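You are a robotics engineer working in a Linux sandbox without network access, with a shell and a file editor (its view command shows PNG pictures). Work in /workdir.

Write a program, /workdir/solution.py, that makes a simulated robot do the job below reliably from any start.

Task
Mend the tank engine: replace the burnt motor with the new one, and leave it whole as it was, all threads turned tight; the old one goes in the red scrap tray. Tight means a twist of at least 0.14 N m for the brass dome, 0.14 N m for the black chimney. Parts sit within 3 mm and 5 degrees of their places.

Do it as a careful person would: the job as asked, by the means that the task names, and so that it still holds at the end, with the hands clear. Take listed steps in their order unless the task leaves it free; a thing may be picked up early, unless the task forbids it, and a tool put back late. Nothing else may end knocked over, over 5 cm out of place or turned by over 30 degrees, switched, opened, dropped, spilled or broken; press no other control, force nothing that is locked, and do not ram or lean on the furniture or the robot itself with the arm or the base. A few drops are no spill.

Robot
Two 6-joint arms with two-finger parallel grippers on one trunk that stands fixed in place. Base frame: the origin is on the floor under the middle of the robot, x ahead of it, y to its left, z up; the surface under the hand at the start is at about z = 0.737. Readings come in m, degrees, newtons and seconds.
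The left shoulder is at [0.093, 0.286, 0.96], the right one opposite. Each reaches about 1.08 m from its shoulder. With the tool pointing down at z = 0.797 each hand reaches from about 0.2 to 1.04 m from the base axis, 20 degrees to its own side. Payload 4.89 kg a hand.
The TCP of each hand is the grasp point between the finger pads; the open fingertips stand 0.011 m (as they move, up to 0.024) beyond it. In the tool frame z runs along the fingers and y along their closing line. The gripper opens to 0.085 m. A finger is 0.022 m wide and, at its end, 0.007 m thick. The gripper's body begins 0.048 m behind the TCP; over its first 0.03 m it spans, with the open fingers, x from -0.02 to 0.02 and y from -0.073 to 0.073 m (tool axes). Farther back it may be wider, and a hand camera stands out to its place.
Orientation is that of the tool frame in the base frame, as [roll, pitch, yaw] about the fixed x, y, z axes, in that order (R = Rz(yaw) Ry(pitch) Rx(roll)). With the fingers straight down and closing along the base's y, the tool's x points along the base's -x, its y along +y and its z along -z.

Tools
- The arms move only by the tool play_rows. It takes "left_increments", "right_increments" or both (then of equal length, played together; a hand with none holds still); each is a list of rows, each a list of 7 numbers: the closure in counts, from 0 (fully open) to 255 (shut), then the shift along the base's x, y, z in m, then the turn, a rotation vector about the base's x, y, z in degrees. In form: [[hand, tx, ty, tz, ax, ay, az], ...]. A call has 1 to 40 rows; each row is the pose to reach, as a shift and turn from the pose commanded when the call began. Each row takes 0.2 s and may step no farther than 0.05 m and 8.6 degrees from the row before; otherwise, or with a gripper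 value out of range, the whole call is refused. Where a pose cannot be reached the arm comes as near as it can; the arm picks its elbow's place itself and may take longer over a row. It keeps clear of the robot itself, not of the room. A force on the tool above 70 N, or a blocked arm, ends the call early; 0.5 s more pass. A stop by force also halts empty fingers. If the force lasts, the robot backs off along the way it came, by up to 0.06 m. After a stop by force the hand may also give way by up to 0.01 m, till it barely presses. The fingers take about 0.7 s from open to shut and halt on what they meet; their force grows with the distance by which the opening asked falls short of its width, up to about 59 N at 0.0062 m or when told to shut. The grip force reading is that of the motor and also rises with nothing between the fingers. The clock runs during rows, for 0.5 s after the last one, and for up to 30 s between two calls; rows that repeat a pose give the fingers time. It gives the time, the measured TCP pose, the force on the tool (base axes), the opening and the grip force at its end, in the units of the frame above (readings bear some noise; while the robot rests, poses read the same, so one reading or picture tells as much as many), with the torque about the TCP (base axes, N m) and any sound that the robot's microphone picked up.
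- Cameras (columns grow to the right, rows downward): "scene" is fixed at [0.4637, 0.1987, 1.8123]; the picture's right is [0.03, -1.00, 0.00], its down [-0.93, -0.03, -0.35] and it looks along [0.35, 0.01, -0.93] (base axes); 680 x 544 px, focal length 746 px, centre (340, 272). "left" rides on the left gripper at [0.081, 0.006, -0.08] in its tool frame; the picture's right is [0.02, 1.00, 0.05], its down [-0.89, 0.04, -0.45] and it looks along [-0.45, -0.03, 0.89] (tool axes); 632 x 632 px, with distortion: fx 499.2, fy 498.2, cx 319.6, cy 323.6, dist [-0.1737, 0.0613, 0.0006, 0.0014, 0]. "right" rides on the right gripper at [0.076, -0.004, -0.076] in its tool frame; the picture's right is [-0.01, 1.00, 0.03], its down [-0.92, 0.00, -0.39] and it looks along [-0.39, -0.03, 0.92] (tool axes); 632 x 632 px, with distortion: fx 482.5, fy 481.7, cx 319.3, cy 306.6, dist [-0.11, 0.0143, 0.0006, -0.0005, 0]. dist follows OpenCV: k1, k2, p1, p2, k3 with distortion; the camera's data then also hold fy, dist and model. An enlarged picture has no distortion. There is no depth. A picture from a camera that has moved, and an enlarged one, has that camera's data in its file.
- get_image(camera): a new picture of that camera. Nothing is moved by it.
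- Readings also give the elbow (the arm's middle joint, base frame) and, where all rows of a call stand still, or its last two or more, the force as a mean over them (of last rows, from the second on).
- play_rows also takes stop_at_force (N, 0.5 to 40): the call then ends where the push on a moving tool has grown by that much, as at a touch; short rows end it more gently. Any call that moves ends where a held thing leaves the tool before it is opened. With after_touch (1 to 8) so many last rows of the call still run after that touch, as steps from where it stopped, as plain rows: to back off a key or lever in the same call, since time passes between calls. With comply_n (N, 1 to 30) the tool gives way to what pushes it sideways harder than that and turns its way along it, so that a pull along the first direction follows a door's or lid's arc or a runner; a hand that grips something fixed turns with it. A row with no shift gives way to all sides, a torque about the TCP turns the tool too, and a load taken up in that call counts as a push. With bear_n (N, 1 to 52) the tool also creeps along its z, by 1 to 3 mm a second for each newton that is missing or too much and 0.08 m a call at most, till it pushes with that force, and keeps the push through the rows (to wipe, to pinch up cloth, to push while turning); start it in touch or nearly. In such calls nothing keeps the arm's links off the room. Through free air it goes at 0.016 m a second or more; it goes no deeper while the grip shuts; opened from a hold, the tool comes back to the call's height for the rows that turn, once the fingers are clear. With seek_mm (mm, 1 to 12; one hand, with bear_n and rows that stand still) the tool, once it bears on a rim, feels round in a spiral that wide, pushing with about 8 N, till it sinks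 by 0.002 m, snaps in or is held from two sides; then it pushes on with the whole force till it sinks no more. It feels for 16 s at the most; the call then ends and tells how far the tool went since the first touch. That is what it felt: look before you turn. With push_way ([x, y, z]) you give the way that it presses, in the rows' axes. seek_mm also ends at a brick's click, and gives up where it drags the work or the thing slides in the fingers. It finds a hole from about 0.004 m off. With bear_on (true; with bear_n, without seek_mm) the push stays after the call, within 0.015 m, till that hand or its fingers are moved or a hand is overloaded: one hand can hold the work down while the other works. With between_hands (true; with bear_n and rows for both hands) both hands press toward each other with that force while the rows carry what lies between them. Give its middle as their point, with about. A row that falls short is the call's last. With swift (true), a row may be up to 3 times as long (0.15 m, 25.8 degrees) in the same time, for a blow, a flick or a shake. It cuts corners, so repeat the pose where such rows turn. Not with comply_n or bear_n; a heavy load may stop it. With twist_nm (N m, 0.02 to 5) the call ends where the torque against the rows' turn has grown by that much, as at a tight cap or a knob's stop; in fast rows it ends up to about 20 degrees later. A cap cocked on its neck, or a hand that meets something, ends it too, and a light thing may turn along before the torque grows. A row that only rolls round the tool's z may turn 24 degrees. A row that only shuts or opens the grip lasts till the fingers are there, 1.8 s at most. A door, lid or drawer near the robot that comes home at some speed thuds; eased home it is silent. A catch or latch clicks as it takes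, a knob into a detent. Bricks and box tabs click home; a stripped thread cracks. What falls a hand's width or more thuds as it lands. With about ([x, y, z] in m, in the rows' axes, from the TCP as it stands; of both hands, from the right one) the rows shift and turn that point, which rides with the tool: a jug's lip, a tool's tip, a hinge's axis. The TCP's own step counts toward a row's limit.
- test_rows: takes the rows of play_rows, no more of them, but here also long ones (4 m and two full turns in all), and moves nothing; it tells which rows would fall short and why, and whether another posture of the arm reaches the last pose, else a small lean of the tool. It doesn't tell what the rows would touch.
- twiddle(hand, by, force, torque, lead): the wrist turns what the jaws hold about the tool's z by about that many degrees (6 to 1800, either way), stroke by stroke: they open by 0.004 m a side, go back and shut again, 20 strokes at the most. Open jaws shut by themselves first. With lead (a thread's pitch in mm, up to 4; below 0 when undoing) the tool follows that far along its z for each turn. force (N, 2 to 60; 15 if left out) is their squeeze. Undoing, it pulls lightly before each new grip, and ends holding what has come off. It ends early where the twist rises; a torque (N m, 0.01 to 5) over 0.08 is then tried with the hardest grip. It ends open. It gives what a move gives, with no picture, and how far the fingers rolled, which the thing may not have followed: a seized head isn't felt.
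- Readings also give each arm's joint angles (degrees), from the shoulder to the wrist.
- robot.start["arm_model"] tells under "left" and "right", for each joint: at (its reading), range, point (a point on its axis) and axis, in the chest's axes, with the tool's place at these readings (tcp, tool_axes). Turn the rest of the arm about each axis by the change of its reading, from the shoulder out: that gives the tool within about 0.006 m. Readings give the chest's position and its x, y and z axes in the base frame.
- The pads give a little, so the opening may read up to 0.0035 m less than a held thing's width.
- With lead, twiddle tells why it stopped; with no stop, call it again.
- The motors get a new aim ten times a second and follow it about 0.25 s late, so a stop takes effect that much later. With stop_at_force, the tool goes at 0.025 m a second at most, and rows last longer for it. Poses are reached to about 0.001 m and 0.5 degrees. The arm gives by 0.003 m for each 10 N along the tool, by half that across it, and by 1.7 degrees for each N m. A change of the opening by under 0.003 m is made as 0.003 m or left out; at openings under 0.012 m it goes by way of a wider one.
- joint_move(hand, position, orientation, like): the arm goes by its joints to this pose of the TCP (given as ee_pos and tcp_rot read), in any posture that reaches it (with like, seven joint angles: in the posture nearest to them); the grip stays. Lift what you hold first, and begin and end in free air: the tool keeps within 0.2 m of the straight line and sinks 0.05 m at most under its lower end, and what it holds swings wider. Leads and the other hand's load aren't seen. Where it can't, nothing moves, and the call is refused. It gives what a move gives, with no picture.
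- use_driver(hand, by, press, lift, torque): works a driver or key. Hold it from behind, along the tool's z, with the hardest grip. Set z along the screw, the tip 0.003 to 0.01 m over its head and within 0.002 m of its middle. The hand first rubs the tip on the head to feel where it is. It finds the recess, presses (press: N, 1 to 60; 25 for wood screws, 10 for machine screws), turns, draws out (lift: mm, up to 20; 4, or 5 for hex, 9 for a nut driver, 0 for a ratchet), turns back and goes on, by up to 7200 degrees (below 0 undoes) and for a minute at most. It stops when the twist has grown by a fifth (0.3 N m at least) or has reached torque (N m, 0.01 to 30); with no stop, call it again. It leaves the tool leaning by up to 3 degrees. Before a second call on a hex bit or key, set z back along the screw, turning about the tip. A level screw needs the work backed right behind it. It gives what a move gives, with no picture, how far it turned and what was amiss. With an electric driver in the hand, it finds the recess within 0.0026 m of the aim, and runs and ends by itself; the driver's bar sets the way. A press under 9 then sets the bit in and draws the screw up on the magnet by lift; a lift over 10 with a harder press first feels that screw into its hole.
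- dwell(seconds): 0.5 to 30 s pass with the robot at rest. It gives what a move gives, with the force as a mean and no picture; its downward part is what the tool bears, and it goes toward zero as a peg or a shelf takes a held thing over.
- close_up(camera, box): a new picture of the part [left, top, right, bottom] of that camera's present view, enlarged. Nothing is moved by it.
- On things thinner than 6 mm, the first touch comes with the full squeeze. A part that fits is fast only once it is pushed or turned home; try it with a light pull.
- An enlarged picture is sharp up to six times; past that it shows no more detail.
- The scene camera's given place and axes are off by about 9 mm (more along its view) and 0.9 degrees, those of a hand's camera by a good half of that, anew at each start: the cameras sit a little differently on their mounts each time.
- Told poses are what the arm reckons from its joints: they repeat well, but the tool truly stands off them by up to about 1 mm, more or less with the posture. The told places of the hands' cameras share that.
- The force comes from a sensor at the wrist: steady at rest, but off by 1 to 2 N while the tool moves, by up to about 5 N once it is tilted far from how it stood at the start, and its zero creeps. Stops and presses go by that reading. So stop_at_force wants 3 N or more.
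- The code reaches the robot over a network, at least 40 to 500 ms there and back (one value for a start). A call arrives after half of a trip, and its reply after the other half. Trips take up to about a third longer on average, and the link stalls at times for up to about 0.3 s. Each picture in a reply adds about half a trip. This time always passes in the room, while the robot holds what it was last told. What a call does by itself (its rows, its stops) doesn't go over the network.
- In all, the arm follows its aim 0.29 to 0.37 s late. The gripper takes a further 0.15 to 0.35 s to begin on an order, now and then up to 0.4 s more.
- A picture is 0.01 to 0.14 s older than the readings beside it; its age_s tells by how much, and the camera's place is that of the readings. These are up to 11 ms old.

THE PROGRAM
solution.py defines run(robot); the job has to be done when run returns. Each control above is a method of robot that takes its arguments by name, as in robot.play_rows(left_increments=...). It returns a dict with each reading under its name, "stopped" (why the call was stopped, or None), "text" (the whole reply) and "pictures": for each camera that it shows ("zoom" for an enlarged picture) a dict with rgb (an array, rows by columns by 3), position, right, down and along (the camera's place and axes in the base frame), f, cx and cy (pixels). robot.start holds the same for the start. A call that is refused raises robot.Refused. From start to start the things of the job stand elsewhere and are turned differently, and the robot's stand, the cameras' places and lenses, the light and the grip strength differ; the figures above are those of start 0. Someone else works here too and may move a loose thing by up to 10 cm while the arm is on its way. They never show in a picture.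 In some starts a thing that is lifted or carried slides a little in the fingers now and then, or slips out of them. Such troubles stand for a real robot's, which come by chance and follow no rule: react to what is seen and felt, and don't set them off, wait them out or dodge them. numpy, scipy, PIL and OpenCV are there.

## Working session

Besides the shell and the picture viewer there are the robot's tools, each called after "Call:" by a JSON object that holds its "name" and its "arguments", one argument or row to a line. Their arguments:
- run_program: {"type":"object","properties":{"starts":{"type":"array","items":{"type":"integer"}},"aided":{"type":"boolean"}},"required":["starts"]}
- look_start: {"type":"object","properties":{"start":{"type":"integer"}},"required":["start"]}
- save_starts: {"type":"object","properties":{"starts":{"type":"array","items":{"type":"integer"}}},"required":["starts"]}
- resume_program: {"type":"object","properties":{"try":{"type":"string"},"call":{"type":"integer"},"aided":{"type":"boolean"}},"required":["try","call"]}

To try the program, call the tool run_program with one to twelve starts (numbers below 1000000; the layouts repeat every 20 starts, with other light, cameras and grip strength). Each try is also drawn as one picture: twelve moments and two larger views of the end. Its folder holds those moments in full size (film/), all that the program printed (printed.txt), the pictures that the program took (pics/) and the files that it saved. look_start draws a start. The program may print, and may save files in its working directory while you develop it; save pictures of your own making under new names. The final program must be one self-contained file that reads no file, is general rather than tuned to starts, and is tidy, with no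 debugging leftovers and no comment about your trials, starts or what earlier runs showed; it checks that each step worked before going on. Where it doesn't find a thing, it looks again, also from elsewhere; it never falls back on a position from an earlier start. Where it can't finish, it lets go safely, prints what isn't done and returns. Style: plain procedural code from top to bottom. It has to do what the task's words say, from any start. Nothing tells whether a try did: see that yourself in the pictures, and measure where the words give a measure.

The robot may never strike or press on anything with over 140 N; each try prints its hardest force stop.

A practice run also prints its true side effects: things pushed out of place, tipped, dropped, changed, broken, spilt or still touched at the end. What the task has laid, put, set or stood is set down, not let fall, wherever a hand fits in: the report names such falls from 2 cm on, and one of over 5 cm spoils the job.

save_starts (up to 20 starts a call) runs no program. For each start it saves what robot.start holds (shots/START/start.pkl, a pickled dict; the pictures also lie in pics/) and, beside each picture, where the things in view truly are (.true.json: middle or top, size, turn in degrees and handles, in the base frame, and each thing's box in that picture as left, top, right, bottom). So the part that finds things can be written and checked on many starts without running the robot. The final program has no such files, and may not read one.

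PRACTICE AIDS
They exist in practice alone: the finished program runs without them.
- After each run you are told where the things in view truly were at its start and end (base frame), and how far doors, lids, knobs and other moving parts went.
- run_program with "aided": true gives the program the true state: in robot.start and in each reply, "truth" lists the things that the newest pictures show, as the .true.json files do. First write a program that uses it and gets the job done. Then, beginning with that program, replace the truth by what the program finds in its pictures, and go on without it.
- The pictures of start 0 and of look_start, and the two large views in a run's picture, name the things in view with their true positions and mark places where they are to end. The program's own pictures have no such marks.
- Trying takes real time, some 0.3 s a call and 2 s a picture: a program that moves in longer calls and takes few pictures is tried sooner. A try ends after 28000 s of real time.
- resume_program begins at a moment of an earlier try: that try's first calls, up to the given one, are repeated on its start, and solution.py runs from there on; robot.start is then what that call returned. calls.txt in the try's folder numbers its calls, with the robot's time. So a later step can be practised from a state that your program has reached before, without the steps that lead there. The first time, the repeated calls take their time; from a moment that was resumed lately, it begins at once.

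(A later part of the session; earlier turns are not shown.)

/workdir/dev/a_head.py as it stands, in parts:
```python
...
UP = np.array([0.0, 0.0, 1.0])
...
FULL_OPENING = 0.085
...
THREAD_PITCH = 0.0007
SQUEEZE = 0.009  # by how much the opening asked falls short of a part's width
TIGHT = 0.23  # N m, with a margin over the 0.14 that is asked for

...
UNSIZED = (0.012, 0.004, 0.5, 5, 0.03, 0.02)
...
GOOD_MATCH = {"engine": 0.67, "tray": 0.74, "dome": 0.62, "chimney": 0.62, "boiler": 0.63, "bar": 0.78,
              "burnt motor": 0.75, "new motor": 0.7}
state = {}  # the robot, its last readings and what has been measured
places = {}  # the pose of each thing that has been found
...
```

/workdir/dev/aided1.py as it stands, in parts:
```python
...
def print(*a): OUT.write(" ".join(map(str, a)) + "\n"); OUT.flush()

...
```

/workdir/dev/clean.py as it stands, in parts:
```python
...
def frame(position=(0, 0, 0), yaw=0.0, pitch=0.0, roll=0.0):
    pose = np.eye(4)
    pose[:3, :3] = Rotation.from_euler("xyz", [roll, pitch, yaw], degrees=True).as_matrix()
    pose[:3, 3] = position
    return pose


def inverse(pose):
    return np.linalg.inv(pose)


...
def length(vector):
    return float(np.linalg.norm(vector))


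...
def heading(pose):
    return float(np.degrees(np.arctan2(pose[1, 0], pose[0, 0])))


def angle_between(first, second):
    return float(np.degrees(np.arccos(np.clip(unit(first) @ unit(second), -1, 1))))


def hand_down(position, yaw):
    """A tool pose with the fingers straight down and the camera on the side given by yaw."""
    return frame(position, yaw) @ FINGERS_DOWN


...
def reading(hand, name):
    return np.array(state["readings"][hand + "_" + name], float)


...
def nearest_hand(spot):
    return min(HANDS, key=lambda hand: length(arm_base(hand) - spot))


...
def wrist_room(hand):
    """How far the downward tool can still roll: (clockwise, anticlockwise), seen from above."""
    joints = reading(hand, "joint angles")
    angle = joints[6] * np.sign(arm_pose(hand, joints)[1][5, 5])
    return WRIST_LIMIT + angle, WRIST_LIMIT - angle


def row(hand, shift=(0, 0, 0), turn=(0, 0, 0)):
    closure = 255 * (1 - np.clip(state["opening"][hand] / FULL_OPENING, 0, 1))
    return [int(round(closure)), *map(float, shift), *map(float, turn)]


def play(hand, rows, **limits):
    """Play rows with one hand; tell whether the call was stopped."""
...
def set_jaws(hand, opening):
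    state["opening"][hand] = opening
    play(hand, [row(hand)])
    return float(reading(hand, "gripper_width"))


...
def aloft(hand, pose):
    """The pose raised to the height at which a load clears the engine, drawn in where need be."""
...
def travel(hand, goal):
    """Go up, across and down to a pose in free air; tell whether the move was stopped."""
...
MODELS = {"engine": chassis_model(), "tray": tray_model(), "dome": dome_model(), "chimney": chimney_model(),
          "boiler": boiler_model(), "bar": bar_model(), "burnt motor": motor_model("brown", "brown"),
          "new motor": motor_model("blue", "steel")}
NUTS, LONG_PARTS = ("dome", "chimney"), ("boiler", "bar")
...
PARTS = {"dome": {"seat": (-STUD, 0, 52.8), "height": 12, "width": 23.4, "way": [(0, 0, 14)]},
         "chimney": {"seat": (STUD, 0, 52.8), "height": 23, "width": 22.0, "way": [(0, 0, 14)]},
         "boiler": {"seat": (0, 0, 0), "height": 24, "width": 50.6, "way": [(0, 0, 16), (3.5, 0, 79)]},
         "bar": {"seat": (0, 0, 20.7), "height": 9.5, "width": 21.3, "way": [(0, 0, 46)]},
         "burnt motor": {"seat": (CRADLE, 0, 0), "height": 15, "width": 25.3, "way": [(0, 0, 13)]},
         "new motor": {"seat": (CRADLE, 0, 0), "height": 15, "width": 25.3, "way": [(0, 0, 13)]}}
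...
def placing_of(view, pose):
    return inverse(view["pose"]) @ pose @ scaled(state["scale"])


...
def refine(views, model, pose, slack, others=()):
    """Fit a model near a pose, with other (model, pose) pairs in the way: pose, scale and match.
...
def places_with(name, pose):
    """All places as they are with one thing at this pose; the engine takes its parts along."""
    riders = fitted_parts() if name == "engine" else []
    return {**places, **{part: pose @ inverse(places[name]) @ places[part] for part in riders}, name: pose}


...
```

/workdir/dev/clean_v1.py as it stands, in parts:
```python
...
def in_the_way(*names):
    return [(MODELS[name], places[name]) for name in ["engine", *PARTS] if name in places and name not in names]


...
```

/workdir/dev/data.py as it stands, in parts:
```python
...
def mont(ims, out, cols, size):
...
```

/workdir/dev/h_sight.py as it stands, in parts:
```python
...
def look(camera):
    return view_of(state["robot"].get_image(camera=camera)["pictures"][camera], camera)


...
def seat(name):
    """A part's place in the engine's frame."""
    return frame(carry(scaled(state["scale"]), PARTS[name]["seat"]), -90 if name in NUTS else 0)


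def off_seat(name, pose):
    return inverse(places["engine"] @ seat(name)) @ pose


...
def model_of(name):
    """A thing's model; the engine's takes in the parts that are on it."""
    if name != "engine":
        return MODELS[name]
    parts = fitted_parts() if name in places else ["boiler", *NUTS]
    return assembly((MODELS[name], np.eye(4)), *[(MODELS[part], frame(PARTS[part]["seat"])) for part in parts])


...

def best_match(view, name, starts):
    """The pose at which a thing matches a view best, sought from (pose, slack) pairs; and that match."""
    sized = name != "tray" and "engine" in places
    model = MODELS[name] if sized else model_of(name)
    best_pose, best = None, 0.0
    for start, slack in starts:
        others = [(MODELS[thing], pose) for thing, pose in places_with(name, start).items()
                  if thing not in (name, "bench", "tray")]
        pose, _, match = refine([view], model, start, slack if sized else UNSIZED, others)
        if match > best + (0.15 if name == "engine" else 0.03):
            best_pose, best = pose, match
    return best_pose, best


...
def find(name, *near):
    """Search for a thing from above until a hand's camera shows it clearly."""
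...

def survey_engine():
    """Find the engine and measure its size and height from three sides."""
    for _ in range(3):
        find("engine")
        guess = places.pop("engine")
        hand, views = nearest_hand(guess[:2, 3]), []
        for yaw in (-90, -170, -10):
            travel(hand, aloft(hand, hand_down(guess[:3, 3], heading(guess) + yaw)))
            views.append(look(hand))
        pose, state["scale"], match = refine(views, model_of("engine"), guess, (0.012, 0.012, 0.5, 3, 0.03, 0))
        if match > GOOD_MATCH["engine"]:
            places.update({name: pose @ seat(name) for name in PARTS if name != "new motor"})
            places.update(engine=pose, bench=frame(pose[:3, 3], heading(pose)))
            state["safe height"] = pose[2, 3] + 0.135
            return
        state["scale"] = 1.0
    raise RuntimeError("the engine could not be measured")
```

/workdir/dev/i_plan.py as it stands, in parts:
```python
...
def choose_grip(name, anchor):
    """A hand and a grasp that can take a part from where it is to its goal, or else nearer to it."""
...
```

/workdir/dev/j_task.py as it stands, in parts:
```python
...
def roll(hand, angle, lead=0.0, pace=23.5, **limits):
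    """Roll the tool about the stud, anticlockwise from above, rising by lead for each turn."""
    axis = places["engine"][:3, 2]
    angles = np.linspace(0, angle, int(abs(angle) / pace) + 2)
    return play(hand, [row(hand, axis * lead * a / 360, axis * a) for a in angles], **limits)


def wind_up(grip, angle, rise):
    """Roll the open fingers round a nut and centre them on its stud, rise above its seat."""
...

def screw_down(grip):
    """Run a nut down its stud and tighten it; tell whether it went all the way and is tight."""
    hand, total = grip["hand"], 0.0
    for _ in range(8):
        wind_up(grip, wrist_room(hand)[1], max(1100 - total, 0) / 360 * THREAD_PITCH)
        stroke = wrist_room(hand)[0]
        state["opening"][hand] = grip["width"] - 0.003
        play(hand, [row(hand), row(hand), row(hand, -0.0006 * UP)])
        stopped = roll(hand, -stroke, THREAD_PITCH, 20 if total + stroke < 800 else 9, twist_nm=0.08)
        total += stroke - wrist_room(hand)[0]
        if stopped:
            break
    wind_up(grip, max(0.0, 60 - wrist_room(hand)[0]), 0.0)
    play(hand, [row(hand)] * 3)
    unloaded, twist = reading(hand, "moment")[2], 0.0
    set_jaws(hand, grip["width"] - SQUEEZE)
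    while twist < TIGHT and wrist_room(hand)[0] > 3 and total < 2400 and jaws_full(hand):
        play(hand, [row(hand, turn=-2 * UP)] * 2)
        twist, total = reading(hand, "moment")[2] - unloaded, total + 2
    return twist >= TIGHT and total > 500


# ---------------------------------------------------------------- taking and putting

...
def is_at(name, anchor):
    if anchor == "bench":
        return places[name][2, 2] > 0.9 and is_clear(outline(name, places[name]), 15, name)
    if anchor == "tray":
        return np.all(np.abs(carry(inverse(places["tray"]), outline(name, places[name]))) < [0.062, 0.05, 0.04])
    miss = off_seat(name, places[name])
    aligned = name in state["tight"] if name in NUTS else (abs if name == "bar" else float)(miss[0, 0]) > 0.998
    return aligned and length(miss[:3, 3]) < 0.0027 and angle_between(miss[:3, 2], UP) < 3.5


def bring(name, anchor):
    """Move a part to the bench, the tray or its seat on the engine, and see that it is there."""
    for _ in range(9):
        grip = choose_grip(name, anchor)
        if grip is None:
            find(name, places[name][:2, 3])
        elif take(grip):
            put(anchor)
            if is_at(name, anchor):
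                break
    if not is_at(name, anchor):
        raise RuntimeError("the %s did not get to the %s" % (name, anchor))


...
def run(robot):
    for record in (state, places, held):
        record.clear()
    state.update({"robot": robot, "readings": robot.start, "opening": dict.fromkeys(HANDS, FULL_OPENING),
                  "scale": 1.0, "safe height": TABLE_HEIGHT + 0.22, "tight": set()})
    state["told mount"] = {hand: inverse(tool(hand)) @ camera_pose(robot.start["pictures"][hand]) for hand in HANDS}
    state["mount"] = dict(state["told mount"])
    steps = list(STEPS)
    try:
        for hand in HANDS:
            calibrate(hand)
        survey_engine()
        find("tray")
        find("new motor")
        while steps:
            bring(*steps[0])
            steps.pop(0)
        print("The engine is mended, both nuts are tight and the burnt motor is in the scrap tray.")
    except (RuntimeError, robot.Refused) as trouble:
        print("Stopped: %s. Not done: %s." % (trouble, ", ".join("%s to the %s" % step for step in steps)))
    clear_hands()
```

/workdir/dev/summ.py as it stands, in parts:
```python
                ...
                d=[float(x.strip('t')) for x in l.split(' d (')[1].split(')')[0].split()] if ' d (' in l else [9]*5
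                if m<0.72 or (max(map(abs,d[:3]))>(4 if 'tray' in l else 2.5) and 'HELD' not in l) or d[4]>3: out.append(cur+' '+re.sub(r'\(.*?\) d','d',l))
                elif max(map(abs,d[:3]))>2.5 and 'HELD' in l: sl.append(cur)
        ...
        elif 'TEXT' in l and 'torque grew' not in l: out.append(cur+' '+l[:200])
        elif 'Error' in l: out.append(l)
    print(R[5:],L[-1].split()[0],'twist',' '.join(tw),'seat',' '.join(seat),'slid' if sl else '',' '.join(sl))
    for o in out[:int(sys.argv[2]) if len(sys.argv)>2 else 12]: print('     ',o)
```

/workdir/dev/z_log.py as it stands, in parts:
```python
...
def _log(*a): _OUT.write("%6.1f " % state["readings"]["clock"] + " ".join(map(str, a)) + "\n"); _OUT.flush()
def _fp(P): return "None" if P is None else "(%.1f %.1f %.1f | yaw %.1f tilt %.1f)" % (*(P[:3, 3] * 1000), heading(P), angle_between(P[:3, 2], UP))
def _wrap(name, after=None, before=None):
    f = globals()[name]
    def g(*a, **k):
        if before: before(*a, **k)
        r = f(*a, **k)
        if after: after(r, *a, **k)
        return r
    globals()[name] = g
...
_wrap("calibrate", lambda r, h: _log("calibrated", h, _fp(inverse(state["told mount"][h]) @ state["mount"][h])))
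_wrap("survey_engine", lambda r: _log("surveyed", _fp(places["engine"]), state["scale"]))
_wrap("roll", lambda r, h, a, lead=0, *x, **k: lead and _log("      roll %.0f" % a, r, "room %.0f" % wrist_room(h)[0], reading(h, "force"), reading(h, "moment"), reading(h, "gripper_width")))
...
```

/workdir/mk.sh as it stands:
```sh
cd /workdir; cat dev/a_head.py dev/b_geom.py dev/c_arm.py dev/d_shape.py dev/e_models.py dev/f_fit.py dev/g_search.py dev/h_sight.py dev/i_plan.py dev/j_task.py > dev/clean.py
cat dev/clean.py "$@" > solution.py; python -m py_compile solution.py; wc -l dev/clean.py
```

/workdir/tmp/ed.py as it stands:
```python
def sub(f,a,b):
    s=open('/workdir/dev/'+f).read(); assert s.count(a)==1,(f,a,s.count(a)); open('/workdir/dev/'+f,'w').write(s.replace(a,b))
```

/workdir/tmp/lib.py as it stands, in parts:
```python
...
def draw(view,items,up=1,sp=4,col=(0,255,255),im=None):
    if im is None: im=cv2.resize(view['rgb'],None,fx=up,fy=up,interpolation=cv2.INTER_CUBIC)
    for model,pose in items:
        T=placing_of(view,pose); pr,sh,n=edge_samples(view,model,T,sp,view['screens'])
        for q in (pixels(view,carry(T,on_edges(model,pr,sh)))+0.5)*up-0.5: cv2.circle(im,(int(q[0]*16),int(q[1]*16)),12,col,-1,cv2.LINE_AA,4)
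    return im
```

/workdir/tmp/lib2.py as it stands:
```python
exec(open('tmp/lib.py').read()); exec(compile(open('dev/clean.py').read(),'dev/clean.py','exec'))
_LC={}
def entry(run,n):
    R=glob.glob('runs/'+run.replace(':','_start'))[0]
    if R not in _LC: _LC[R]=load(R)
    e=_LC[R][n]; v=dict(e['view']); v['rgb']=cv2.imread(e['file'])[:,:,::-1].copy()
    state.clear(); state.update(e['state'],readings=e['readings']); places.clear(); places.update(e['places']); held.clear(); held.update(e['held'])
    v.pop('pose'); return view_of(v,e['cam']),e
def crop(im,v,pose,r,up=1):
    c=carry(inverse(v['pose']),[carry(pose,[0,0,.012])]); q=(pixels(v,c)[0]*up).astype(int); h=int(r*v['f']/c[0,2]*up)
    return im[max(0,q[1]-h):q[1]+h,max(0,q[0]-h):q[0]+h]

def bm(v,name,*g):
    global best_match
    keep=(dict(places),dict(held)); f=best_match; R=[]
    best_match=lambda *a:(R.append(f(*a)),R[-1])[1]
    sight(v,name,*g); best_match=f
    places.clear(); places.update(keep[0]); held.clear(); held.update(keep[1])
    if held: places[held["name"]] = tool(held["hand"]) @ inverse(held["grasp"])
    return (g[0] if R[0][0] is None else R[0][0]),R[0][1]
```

```bash
cd /workdir && cat > tmp/sv2.py <<'E'
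exec(open('tmp/lib2.py').read())
ims=[]
for a in sys.argv[3:]:
    run,n,*o=a.split(','); v,e=entry(run,int(n)); v['rgb']=(255*(v['rgb']/255.)**0.7).astype(np.uint8); im=v['rgb'].copy(); lab=a
    for name,g,p,m in e['fits'][-2:]:
        if o: p,m=bm(v,name,g)
        if p is None: continue
        w=dict(v,screens=v['screens']+[(MODELS[t], placing_of(v,q)) for t, q in places_with(name, p).items() if t not in (name, "bench", "tray")])
        im=draw(w,[(MODELS[name],p)],1,7,im=im); lab+=' %s %.2f'%(name,m)
    ims.append((im,lab))
mont(ims,'tmp/m.png',int(sys.argv[1]),int(sys.argv[2]))
E
python tmp/sv2.py 3 632 014:47,48 014:47,51 014:47,52 014:47,53 014:47,45 014:47,46
```

```text
(no output)
```

View /workdir/tmp/m.png

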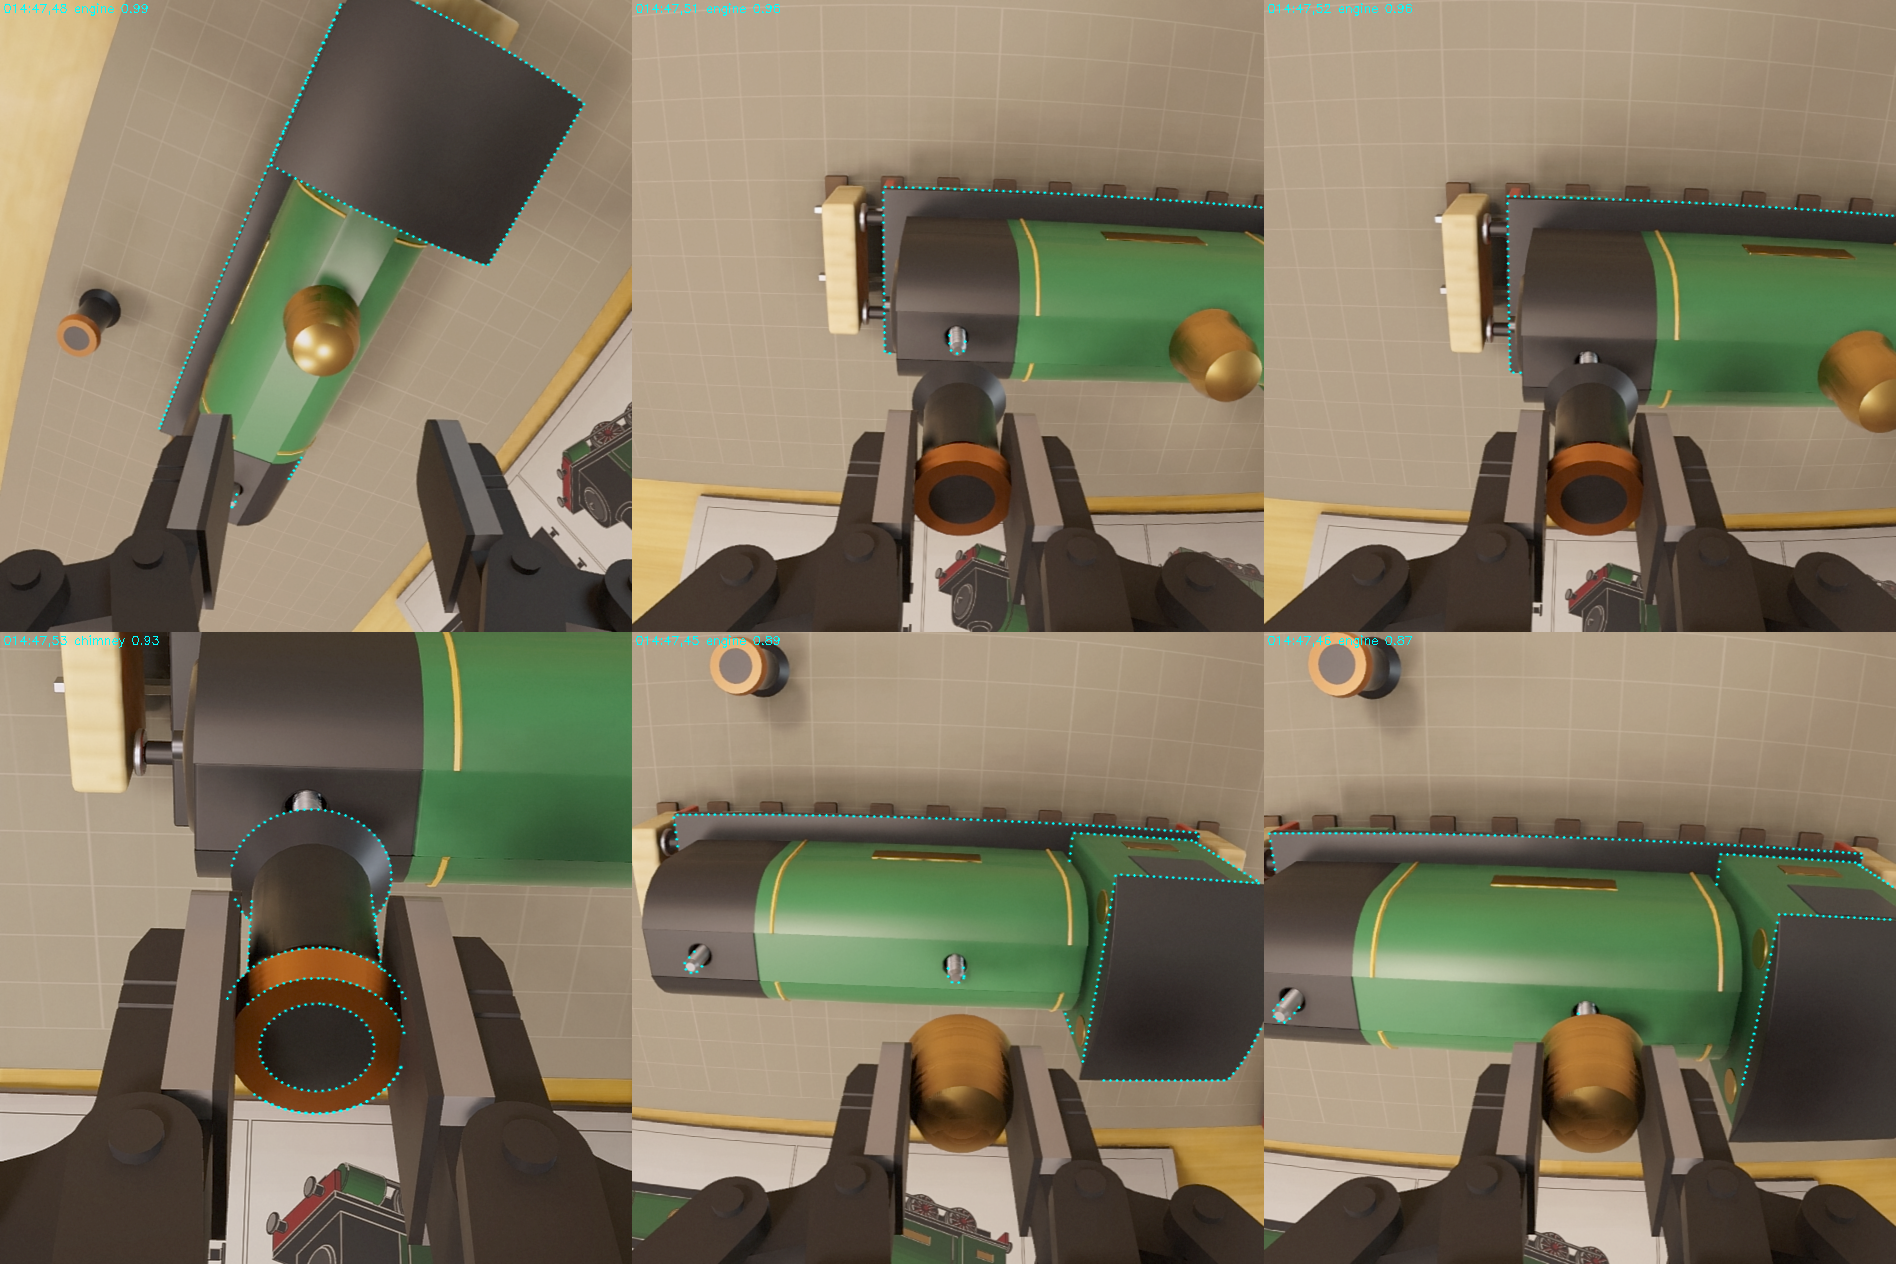

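```bash
cd /workdir && cat > solution.py <<'E'
import numpy as np
def run(robot):
    h="left"
    def go(w,a=0,n=2):
        return robot.play_rows(left_increments=[[int(255*(1-w/0.085)),0,0,0,0,0,a]]*n)
    r=go(0.036); print(r["text"][-500:])
    go(0.0144,n=1)
    for k in range(14):
        R=[go(0.0144,-2)]+[go(0.0144) for _ in range(2)]+[robot.dwell(seconds=0.5) for _ in range(3)]
        print(k,R[-1]["left_tcp_rot"][2],[r["left_moment"][2] for r in R],R[-1]["left_force"])
        if np.mean([r["left_moment"][2] for r in R])>0.3: break
    go(0.036,n=1); go(0.0144,n=1)
    print([round(np.mean([go(0.0144,1)["left_moment"][2]]+[go(0.0144)["left_moment"][2] for _ in range(2)]).item(),2) for k in range(26)])
E
```

```text
(no output)
```

Call:
{"name": "resume_program", "arguments": {
  "try": "014_start48",
  "call": 250
}}

```text
start 48: the program ran to its end; ended at 775 s after 166 calls; force stops 0; side effects: engine dome is still touched; picture: runs/015_start48/film.png
truly, at the start (base frame, m): new motor middle [0.659, -0.067, 0.754], turned -112.0 degrees; saddle tank boiler middle [0.72, 0.143, 0.819], turned -82.0 degrees; brass dome middle [0.716, 0.176, 0.857], turned 175.0 degrees; black chimney middle [0.727, 0.094, 0.862], turned -82.0 degrees; engine scrap top [0.76, 0.445, 0.748], turned -32.0 degrees; tank engine chassis middle [0.717, 0.168, 0.808], turned -82.0 degrees; red scrap tray middle [0.76, 0.445, 0.756], turned -32.0 degrees; engine project board middle [0.736, 0.171, 0.76], turned -82.0 degrees
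truly, at the end (base frame, m): saddle tank boiler middle [0.721, 0.142, 0.819], turned -82.0 degrees; brass dome middle [0.716, 0.175, 0.856], turned 33.0 degrees; black chimney middle [0.637, 0.079, 0.762], turned -51.0 degrees; engine scrap top [0.76, 0.445, 0.748], turned -32.0 degrees; tank engine chassis middle [0.717, 0.167, 0.808], turned -82.0 degrees; engine project board middle [0.736, 0.171, 0.76], turned -82.0 degrees; engine leaflet middle [1.001, 0.189, 0.864], turned -80.0 degrees; red scrap tray middle [0.76, 0.445, 0.756], turned -32.0 degrees
ght_ee_pos: [0.3996, -0.4997, 1.0502]
right_tcp_rot: [179.9, 0.0, -180.0]
right_force: [0.5, 0.1, 0.5]
right_mean force: [0.49, 0.29, 0.55]
right_moment: [-0.02, 0.07, -0.02]
right_gripper_width: 0.0848
right_grip_force: 0.2
right_joint angles: [-35.8, -22.8, 0.0, 121.6, 98.6, 90.0, -35.9]
right_elbow: [-0.0701, -0.3181, 1.3519]
left joints allow a turn about the tool's z of: [80.0, -270.0]
chest position: [-0.0001, -0.0002, 0.9599]
chest axes: [[1.0, 0.0, 0.0], [0.0, 1.0, 0.0], [0.0, 0.0, 1.0]]
0 72.6 [-0.03, -0.02, 0.02, 0.03, -0.04, -0.05] [0.5, -0.2, 0.4]
1 70.8 [-0.02, -0.03, 0.01, -0.02, -0.02, -0.03] [-0.7, 0.7, 0.4]
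2 68.7 [0.0, 0.06, -0.03, -0.04, -0.04, -0.05] [0.1, 0.4, 0.4]
3 66.7 [0.02, -0.03, -0.01, -0.07, 0.0, -0.05] [-0.3, 1.4, 0.6]
4 64.7 [0.12, -0.06, -0.03, -0.05, -0.06, -0.03] [-0.3, 1.4, 0.8]
5 62.8 [0.2, 0.14, 0.1, 0.1, 0.08, 0.07] [-0.3, 1.0, 0.5]
6 60.9 [0.22, 0.03, 0.01, 0.03, -0.04, -0.01] [-0.3, 1.1, 1.7]
7 59.0 [0.19, 0.19, 0.17, 0.15, 0.14, 0.07] [0.4, 0.7, 0.6]
8 57.0 [0.14, 0.06, 0.14, 0.08, -0.05, 0.02] [0.3, 0.9, 0.7]
9 55.2 [0.3, 0.25, 0.21, 0.17, 0.15, 0.15] [-0.4, 3.3, 0.4]
10 52.9 [0.21, 0.04, 0.18, 0.21, 0.29, 0.29] [-0.1, 1.6, 0.6]
11 51.3 [0.4, 0.3, 0.3, 0.23, 0.24, 0.15] [-0.4, 3.6, 0.4]
12 49.0 [0.37, 0.11, 0.36, 0.06, 0.08, 0.25] [-0.2, 2.6, 1.2]
13 47.4 [0.56, 0.37, 0.35, 0.29, 0.25, 0.25] [-0.8, 3.8, 0.9]
[-0.06, -0.31, -0.3, -0.31, -0.34, -0.31, -0.28, -0.29, -0.27, -0.27, -0.19, -0.19, -0.21, -0.19, -0.17, -0.18, -0.16, -0.15, -0.12, -0.12, -0.11, -0.07, -0.05, 0.0, -0.07, -0.02]
```

```bash
cd /workdir && python - <<'E'
exec(open('tmp/ed.py').read())
s=open('dev/j_task.py').read()
a=s.index("def screw_down"); b=s.index('# ---------------------------------------------------------------- taking')
s=s[:a]+'''def tighten(grip):
    """Turn a nut on in small steps; tell whether it got tight. One reading alone is not trusted."""
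    hand, twists = grip["hand"], np.array([])
    wind_up(grip, max(0.0, 60 - wrist_room(hand)[0]), 0.0)
    play(hand, [row(hand)] * 3)
    unloaded = reading(hand, "moment")[2]
    set_jaws(hand, grip["width"] - SQUEEZE)
    for _ in range(20):
        play(hand, [row(hand, turn=-2 * UP)] * 2)
        twists = np.append(twists, reading(hand, "moment")[2] - unloaded)
        if np.sum(twists > 1.55 * TIGHT) >= 3 or np.sum(twists > 1.25 * TIGHT) >= 9:
            return True
    return False


def screw_down(grip):
    """Run a nut down its stud and tighten it; tell whether it went all the way and is tight."""
    hand, total = grip["hand"], 0.0
    for _ in range(8):
        wind_up(grip, wrist_room(hand)[1], max(1100 - total, 0) / 360 * THREAD_PITCH)
        stroke = wrist_room(hand)[0]
        state["opening"][hand] = grip["width"] - 0.003
        play(hand, [row(hand), row(hand), row(hand, -0.0006 * UP)])
        stopped = roll(hand, -stroke, THREAD_PITCH, 20 if total + stroke < 800 else 9, twist_nm=0.08)
        total += stroke - wrist_room(hand)[0]
        if stopped and tighten(grip):
            return total > 500
    return False


'''+s[b:]
open('dev/j_task.py','w').write(s)
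sub('a_head.py','TIGHT = 0.23  # N m, with a margin over the 0.14 that is asked for','TIGHT = 0.14  # N m')
sub('j_task.py','''    miss = off_seat(name, places[name])
    aligned = name in state["tight"] if name in NUTS else (abs if name == "bar" else float)(miss[0, 0]) > 0.998
    return aligned and length(miss[:3, 3]) < 0.0027 and angle_between(miss[:3, 2], UP) < 3.5
''','''    miss = off_seat(name, places[name])
    if name in NUTS:
        return name in state["tight"] and length(miss[:3, 3]) < 0.006
    ahead = abs(miss[0, 0]) if name == "bar" else miss[0, 0]
    return ahead > 0.998 and length(miss[:3, 3]) < 0.0027 and angle_between(miss[:3, 2], UP) < 3.5
''')
sub('j_task.py','''    for _ in range(9):
        grip = choose_grip(name, anchor)
''','''    for attempt in range(9):
        if attempt or state["twisted"]:
            check_engine()
        grip = choose_grip(name, anchor)
''')
sub('j_task.py','''    axis = places["engine"][:3, 2]
''','''    axis, state["twisted"] = places["engine"][:3, 2], True
''')
sub('j_task.py','"tight": set()}','"tight": set(), "twisted": False}')
sub('h_sight.py','''def best_match(''','''def in_the_way(name, pose):
    """The (model, pose) pairs that may hide a thing that has this pose."""
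    return [(MODELS[thing], place) for thing, place in places_with(name, pose).items()
            if thing not in (name, "bench", "tray")]


def best_match(''')
sub('h_sight.py','''        others = [(MODELS[thing], pose) for thing, pose in places_with(name, start).items()
                  if thing not in (name, "bench", "tray")]
        pose, _, match = refine([view], model, start, slack if sized else UNSIZED, others)''','''        pose, _, match = refine([view], model, start, slack if sized else UNSIZED, in_the_way(name, start))''')
s=open('dev/h_sight.py').read()
a=s.index("def survey_engine")
s=s[:a]+'''def views_around(pose):
    """Views of the engine from its side, from behind and from the front."""
    hand, views = nearest_hand(pose[:2, 3]), []
    state["opening"][hand] = FULL_OPENING
    for yaw in (-170, -10, -90):
        travel(hand, aloft(hand, hand_down(pose[:3, 3], heading(pose) + yaw)))
        views.append(look(hand))
    return views[::-1]


def survey_engine():
    """Find the engine and measure its size and height."""
    for _ in range(3):
        find("engine")
        guess = places.pop("engine")
        slack = (0.012, 0.012, 0.5, 3, 0.03, 0)
        pose, state["scale"], match = refine(views_around(guess), model_of("engine"), guess, slack)
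        if match > GOOD_MATCH["engine"]:
            places.update({name: pose @ seat(name) for name in PARTS if name != "new motor"})
            places.update(engine=pose, bench=frame(pose[:3, 3], heading(pose)))
            state["safe height"] = pose[2, 3] + 0.135
            return
        state["scale"] = 1.0
    raise RuntimeError("the engine could not be measured")


def check_engine():
    """Measure anew how the engine stands, since a twist or a push can rock it on its rails."""
    guess, slack = places["engine"], (0.004, 0.003, 2, 2, 0, 0)
    pose, _, match = refine(views_around(guess), MODELS["engine"], guess, slack, in_the_way("engine", guess))
    if match > GOOD_MATCH["engine"]:
        places.update(places_with("engine", pose))
        state["twisted"] = False
    else:
        find("engine", guess[:2, 3])
'''
open('dev/h_sight.py','w').write(s)
s=open('dev/z_log.py').read()
s=s.replace('_wrap("survey_engine"','_wrap("check_engine", lambda r: _log("checked", _fp(inverse(places["bench"]) @ places["engine"]), state["twisted"]))\n_wrap("tighten", lambda r, g: _log("  tighten", r))\n_wrap("survey_engine"')
open('dev/z_log.py','w').write(s)
s=open('dev/summ.py').read()
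s=s.replace("        elif 'Error' in l: out.append(l)","        elif 'Error' in l or 'tighten False' in l: out.append(l)\n        elif 'checked' in l and (float(l.split(' t')[1].split(')')[0])>0.6 or 'True' in l): out.append(l)")
s=s.replace("' '.join(seat)","' '.join(x for i,x in enumerate(seat) if i==0 or x!=seat[i-1])").replace("(4 if 'tray' in l else 2.5)","4").replace("m<0.72","m<(0.68 if 'boiler' in l else 0.8)")
open('dev/summ.py','w').write(s)
E
sh mk.sh dev/z_log.py
```

```text
1294 dev/clean.py
```

Call:
{"name": "run_program", "arguments": {
  "starts": [49,50,53,67,75,60,61,62,63,64,65,66]
}}

```text
start 49: the program ran to its end; ended at 639 s after 317 calls; force stops 0; side effects: none; picture: runs/016_start49/film.png
truly, at the start (base frame, m): new motor middle [0.732, -0.118, 0.763], turned 4.0 degrees; saddle tank boiler middle [0.738, 0.171, 0.827], turned -81.0 degrees; brass dome middle [0.733, 0.203, 0.864], turned -81.0 degrees; black chimney middle [0.746, 0.122, 0.87], turned -81.0 degrees; engine scrap top [0.775, 0.446, 0.757], turned -85.0 degrees; red scrap tray middle [0.775, 0.446, 0.764], turned -85.0 degrees; tank engine chassis middle [0.734, 0.196, 0.816], turned -81.0 degrees
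truly, at the end (base frame, m): saddle tank boiler middle [0.738, 0.171, 0.827], turned -81.0 degrees; brass dome middle [0.733, 0.204, 0.864], turned -122.0 degrees; black chimney middle [0.745, 0.123, 0.87], turned -121.0 degrees; burnt motor middle [0.778, 0.446, 0.767], turned -81.0 degrees; engine scrap top [0.776, 0.446, 0.757], turned -85.0 degrees
The engine is mended, both nuts are tight and the burnt motor is in the scrap tray.

start 50: the program ran to its end; ended at 649 s after 330 calls; force stops 0; side effects: none; picture: runs/016_start50/film.png
truly, at the start (base frame, m): new motor middle [0.774, -0.083, 0.757], turned 135.0 degrees; saddle tank boiler middle [0.759, 0.19, 0.821], turned -76.0 degrees; brass dome middle [0.751, 0.222, 0.858], turned 23.0 degrees; black chimney middle [0.771, 0.143, 0.864], turned -119.0 degrees; engine scrap top [0.752, 0.485, 0.751], turned 169.0 degrees; red scrap tray middle [0.752, 0.485, 0.759], turned 169.0 degrees; tank engine chassis middle [0.753, 0.214, 0.81], turned -76.0 degrees
truly, at the end (base frame, m): saddle tank boiler middle [0.758, 0.191, 0.821], turned -77.0 degrees; brass dome middle [0.751, 0.223, 0.858], turned -91.0 degrees; black chimney middle [0.77, 0.144, 0.863], turned 171.0 degrees; burnt motor middle [0.75, 0.488, 0.761], turned -76.0 degrees; engine scrap top [0.752, 0.485, 0.751], turned 169.0 degrees
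The engine is mended, both nuts are tight and the burnt motor is in the scrap tray.

start 53: the program ran to its end; ended at 683 s after 360 calls; force stops 0; side effects: none; picture: runs/016_start53/film.png
truly, at the start (base frame, m): new motor middle [0.763, -0.36, 0.765], turned 18.0 degrees; saddle tank boiler middle [0.818, -0.151, 0.83], turned -93.0 degrees; brass dome middle [0.82, -0.118, 0.867], turned -93.0 degrees; black chimney middle [0.815, -0.2, 0.873], turned -93.0 degrees; engine scrap top [0.899, 0.115, 0.759], turned 21.0 degrees; tank engine chassis middle [0.819, -0.126, 0.819], turned -93.0 degrees
truly, at the end (base frame, m): saddle tank boiler middle [0.817, -0.153, 0.83], turned -94.0 degrees; brass dome middle [0.819, -0.119, 0.867], turned 124.0 degrees; black chimney middle [0.814, -0.201, 0.873], turned 130.0 degrees; burnt motor middle [0.898, 0.116, 0.769], turned -93.0 degrees; engine scrap top [0.899, 0.115, 0.759], turned 21.0 degrees
The engine is mended, both nuts are tight and the burnt motor is in the scrap tray.

start 67: the program ran to its end; ended at 738 s after 304 calls; force stops 0; side effects: none; picture: runs/016_start67/film.png
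truly, at the start (base frame, m): new motor middle [0.711, -0.123, 0.767], turned 150.0 degrees; saddle tank boiler middle [0.745, 0.11, 0.834], turned -81.0 degrees; brass dome middle [0.74, 0.144, 0.874], turned -139.0 degrees; black chimney middle [0.753, 0.06, 0.879], turned -81.0 degrees; engine scrap top [0.804, 0.409, 0.761], turned -159.0 degrees; tank engine chassis middle [0.741, 0.136, 0.823], turned -81.0 degrees
truly, at the end (base frame, m): saddle tank boiler middle [0.745, 0.108, 0.834], turned -82.0 degrees; brass dome middle [0.74, 0.143, 0.873], turned 164.0 degrees; black chimney middle [0.752, 0.058, 0.879], turned 175.0 degrees; burnt motor middle [0.804, 0.411, 0.771], turned -81.0 degrees; engine scrap top [0.804, 0.409, 0.761], turned -159.0 degrees
The engine is mended, both nuts are tight and the burnt motor is in the scrap tray.

start 75: the program ran to its end; ended at 751 s after 318 calls; force stops 0; side effects: none; picture: runs/016_start75/film.png
truly, at the start (base frame, m): new motor middle [0.764, -0.048, 0.767], turned 31.0 degrees; saddle tank boiler middle [0.728, 0.172, 0.826], turned -75.0 degrees; brass dome middle [0.72, 0.202, 0.863], turned -75.0 degrees; black chimney middle [0.74, 0.125, 0.868], turned -147.0 degrees; engine scrap top [0.744, 0.454, 0.761], turned 22.0 degrees; red scrap tray middle [0.744, 0.454, 0.769], turned 22.0 degrees; tank engine chassis middle [0.722, 0.196, 0.816], turned -75.0 degrees; engine project board middle [0.751, 0.203, 0.773], turned -78.0 degrees
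truly, at the end (base frame, m): saddle tank boiler middle [0.725, 0.171, 0.826], turned -80.0 degrees; brass dome middle [0.72, 0.203, 0.863], turned -6.0 degrees; black chimney middle [0.733, 0.124, 0.867], turned -36.0 degrees; burnt motor middle [0.745, 0.455, 0.771], turned -76.0 degrees; engine scrap top [0.744, 0.454, 0.761], turned 22.0 degrees; red scrap tray middle [0.744, 0.454, 0.769], turned 22.0 degrees
The engine is mended, both nuts are tight and the burnt motor is in the scrap tray.

start 60: the program ran to its end; ended at 587 s after 300 calls; force stops 0; side effects: none; picture: runs/016_start60/film.png
truly, at the start (base frame, m): new motor middle [0.78, -0.102, 0.761], turned 21.0 degrees; saddle tank boiler middle [0.815, 0.176, 0.828], turned -75.0 degrees; brass dome middle [0.806, 0.209, 0.867], turned 55.0 degrees; black chimney middle [0.828, 0.126, 0.872], turned -75.0 degrees; engine scrap top [0.808, 0.504, 0.755], turned -125.0 degrees; tank engine chassis middle [0.808, 0.201, 0.816], turned -75.0 degrees
truly, at the end (base frame, m): saddle tank boiler middle [0.815, 0.176, 0.828], turned -76.0 degrees; brass dome middle [0.806, 0.209, 0.866], turned -111.0 degrees; black chimney middle [0.827, 0.127, 0.872], turned 83.0 degrees; burnt motor middle [0.807, 0.505, 0.765], turned -75.0 degrees; engine scrap top [0.808, 0.504, 0.755], turned -125.0 degrees
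The engine is mended, both nuts are tight and the burnt motor is in the scrap tray.

start 61: the program ran to its end; ended at 614 s after 316 calls; force stops 0; side effects: none; picture: runs/016_start61/film.png
truly, at the start (base frame, m): new motor middle [0.604, -0.366, 0.756], turned -135.0 degrees; saddle tank boiler middle [0.698, -0.129, 0.821], turned -93.0 degrees; brass dome middle [0.7, -0.096, 0.858], turned -93.0 degrees; black chimney middle [0.695, -0.178, 0.864], turned -164.0 degrees; engine scrap top [0.788, 0.162, 0.75], turned 56.0 degrees; tank engine chassis middle [0.7, -0.104, 0.81], turned -93.0 degrees; red scrap tray middle [0.788, 0.162, 0.758], turned 56.0 degrees
truly, at the end (base frame, m): saddle tank boiler middle [0.697, -0.129, 0.821], turned -94.0 degrees; brass dome middle [0.7, -0.096, 0.858], turned -59.0 degrees; black chimney middle [0.695, -0.178, 0.864], turned -84.0 degrees; burnt motor middle [0.788, 0.165, 0.76], turned -93.0 degrees; engine scrap top [0.788, 0.162, 0.75], turned 56.0 degrees
The engine is mended, both nuts are tight and the burnt motor is in the scrap tray.

start 62: the program ran to its end; ended at 595 s after 304 calls; force stops 0; side effects: none; picture: runs/016_start62/film.png
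truly, at the start (base frame, m): new motor middle [0.709, -0.339, 0.759], turned -97.0 degrees; saddle tank boiler middle [0.832, -0.158, 0.824], turned -101.0 degrees; brass dome middle [0.839, -0.126, 0.861], turned -101.0 degrees; black chimney middle [0.823, -0.206, 0.867], turned 48.0 degrees; engine scrap top [0.951, 0.123, 0.753], turned -57.0 degrees; tank engine chassis middle [0.837, -0.133, 0.813], turned -101.0 degrees
truly, at the end (base frame, m): new motor middle [0.709, -0.339, 0.759], turned -97.0 degrees; brass clamp bar middle [0.529, -0.098, 0.742], turned -101.0 degrees; saddle tank boiler middle [0.628, -0.109, 0.762], turned -101.0 degrees; brass dome middle [0.75, -0.109, 0.761], turned -71.0 degrees; black chimney middle [0.733, -0.193, 0.767], turned 123.0 degrees; burnt motor middle [0.767, -0.018, 0.759], turned -101.0 degrees; engine scrap top [0.951, 0.123, 0.753], turned -57.0 degrees
Stopped: the burnt motor did not get to the tray. Not done: burnt motor to the tray, new motor to the engine, bar to the engine, boiler to the engine, dome to the engine, chimney to the engine.

start 63: the program ran to its end; ended at 666 s after 353 calls; force stops 0; side effects: none; picture: runs/016_start63/film.png
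truly, at the start (base frame, m): new motor middle [0.712, -0.357, 0.77], turned 79.0 degrees; saddle tank boiler middle [0.767, -0.154, 0.832], turned -98.0 degrees; brass dome middle [0.771, -0.122, 0.868], turned -98.0 degrees; black chimney middle [0.76, -0.201, 0.874], turned 131.0 degrees; engine scrap top [0.88, 0.108, 0.764], turned 170.0 degrees; tank engine chassis middle [0.77, -0.13, 0.821], turned -98.0 degrees
truly, at the end (base frame, m): saddle tank boiler middle [0.766, -0.154, 0.832], turned -98.0 degrees; brass dome middle [0.771, -0.123, 0.868], turned 131.0 degrees; black chimney middle [0.759, -0.201, 0.874], turned -2.0 degrees; burnt motor middle [0.882, 0.109, 0.773], turned -98.0 degrees; engine scrap top [0.88, 0.108, 0.764], turned 170.0 degrees
The engine is mended, both nuts are tight and the burnt motor is in the scrap tray.

start 64: the program ran to its end; ended at 575 s after 308 calls; force stops 0; side effects: none; picture: runs/016_start64/film.png
truly, at the start (base frame, m): new motor middle [0.728, -0.212, 0.758], turned 121.0 degrees; saddle tank boiler middle [0.754, -0.012, 0.823], turned -91.0 degrees; brass dome middle [0.754, 0.021, 0.86], turned -91.0 degrees; black chimney middle [0.753, -0.062, 0.866], turned -91.0 degrees; engine scrap top [0.839, 0.289, 0.751], turned -89.0 degrees; tank engine chassis middle [0.754, 0.013, 0.812], turned -91.0 degrees; engine project board middle [0.774, 0.013, 0.763], turned -91.0 degrees
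truly, at the end (base frame, m): saddle tank boiler middle [0.754, -0.014, 0.823], turned -91.0 degrees; brass dome middle [0.754, 0.02, 0.86], turned 33.0 degrees; black chimney middle [0.753, -0.063, 0.866], turned 39.0 degrees; burnt motor middle [0.84, 0.288, 0.761], turned -91.0 degrees; engine scrap top [0.839, 0.289, 0.751], turned -89.0 degrees
The engine is mended, both nuts are tight and the burnt motor is in the scrap tray.

start 65: the program ran to its end; ended at 636 s after 330 calls; force stops 0; side effects: none; picture: runs/016_start65/film.png
truly, at the start (base frame, m): new motor middle [0.723, -0.447, 0.77], turned 51.0 degrees; saddle tank boiler middle [0.774, -0.253, 0.836], turned -105.0 degrees; brass dome middle [0.782, -0.22, 0.874], turned -34.0 degrees; black chimney middle [0.761, -0.302, 0.88], turned -105.0 degrees; engine scrap top [0.91, 0.009, 0.763], turned -69.0 degrees; tank engine chassis middle [0.78, -0.228, 0.824], turned -105.0 degrees
truly, at the end (base frame, m): saddle tank boiler middle [0.773, -0.254, 0.836], turned -105.0 degrees; brass dome middle [0.782, -0.221, 0.874], turned 3.0 degrees; black chimney middle [0.76, -0.303, 0.88], turned -58.0 degrees; burnt motor middle [0.91, 0.01, 0.774], turned -105.0 degrees; engine scrap top [0.91, 0.008, 0.763], turned -69.0 degrees
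The engine is mended, both nuts are tight and the burnt motor is in the scrap tray.

start 66: the program ran to its end; ended at 615 s after 344 calls; force stops 0; side effects: none; picture: runs/016_start66/film.png
truly, at the start (base frame, m): new motor middle [0.738, -0.229, 0.77], turned -12.0 degrees; saddle tank boiler middle [0.757, 0.027, 0.836], turned -77.0 degrees; brass dome middle [0.749, 0.06, 0.873], turned -77.0 degrees; black chimney middle [0.768, -0.022, 0.88], turned 173.0 degrees; engine scrap top [0.763, 0.33, 0.764], turned 127.0 degrees; tank engine chassis middle [0.751, 0.052, 0.824], turned -77.0 degrees; red scrap tray middle [0.763, 0.33, 0.771], turned 127.0 degrees; engine project board middle [0.77, 0.056, 0.776], turned -77.0 degrees
truly, at the end (base frame, m): saddle tank boiler middle [0.756, 0.026, 0.835], turned -78.0 degrees; brass dome middle [0.749, 0.059, 0.873], turned -133.0 degrees; black chimney middle [0.767, -0.022, 0.879], turned 109.0 degrees; burnt motor middle [0.763, 0.331, 0.774], turned -77.0 degrees; engine scrap top [0.763, 0.33, 0.764], turned 127.0 degrees
The engine is mended, both nuts are tight and the burnt motor is in the scrap tray.
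```

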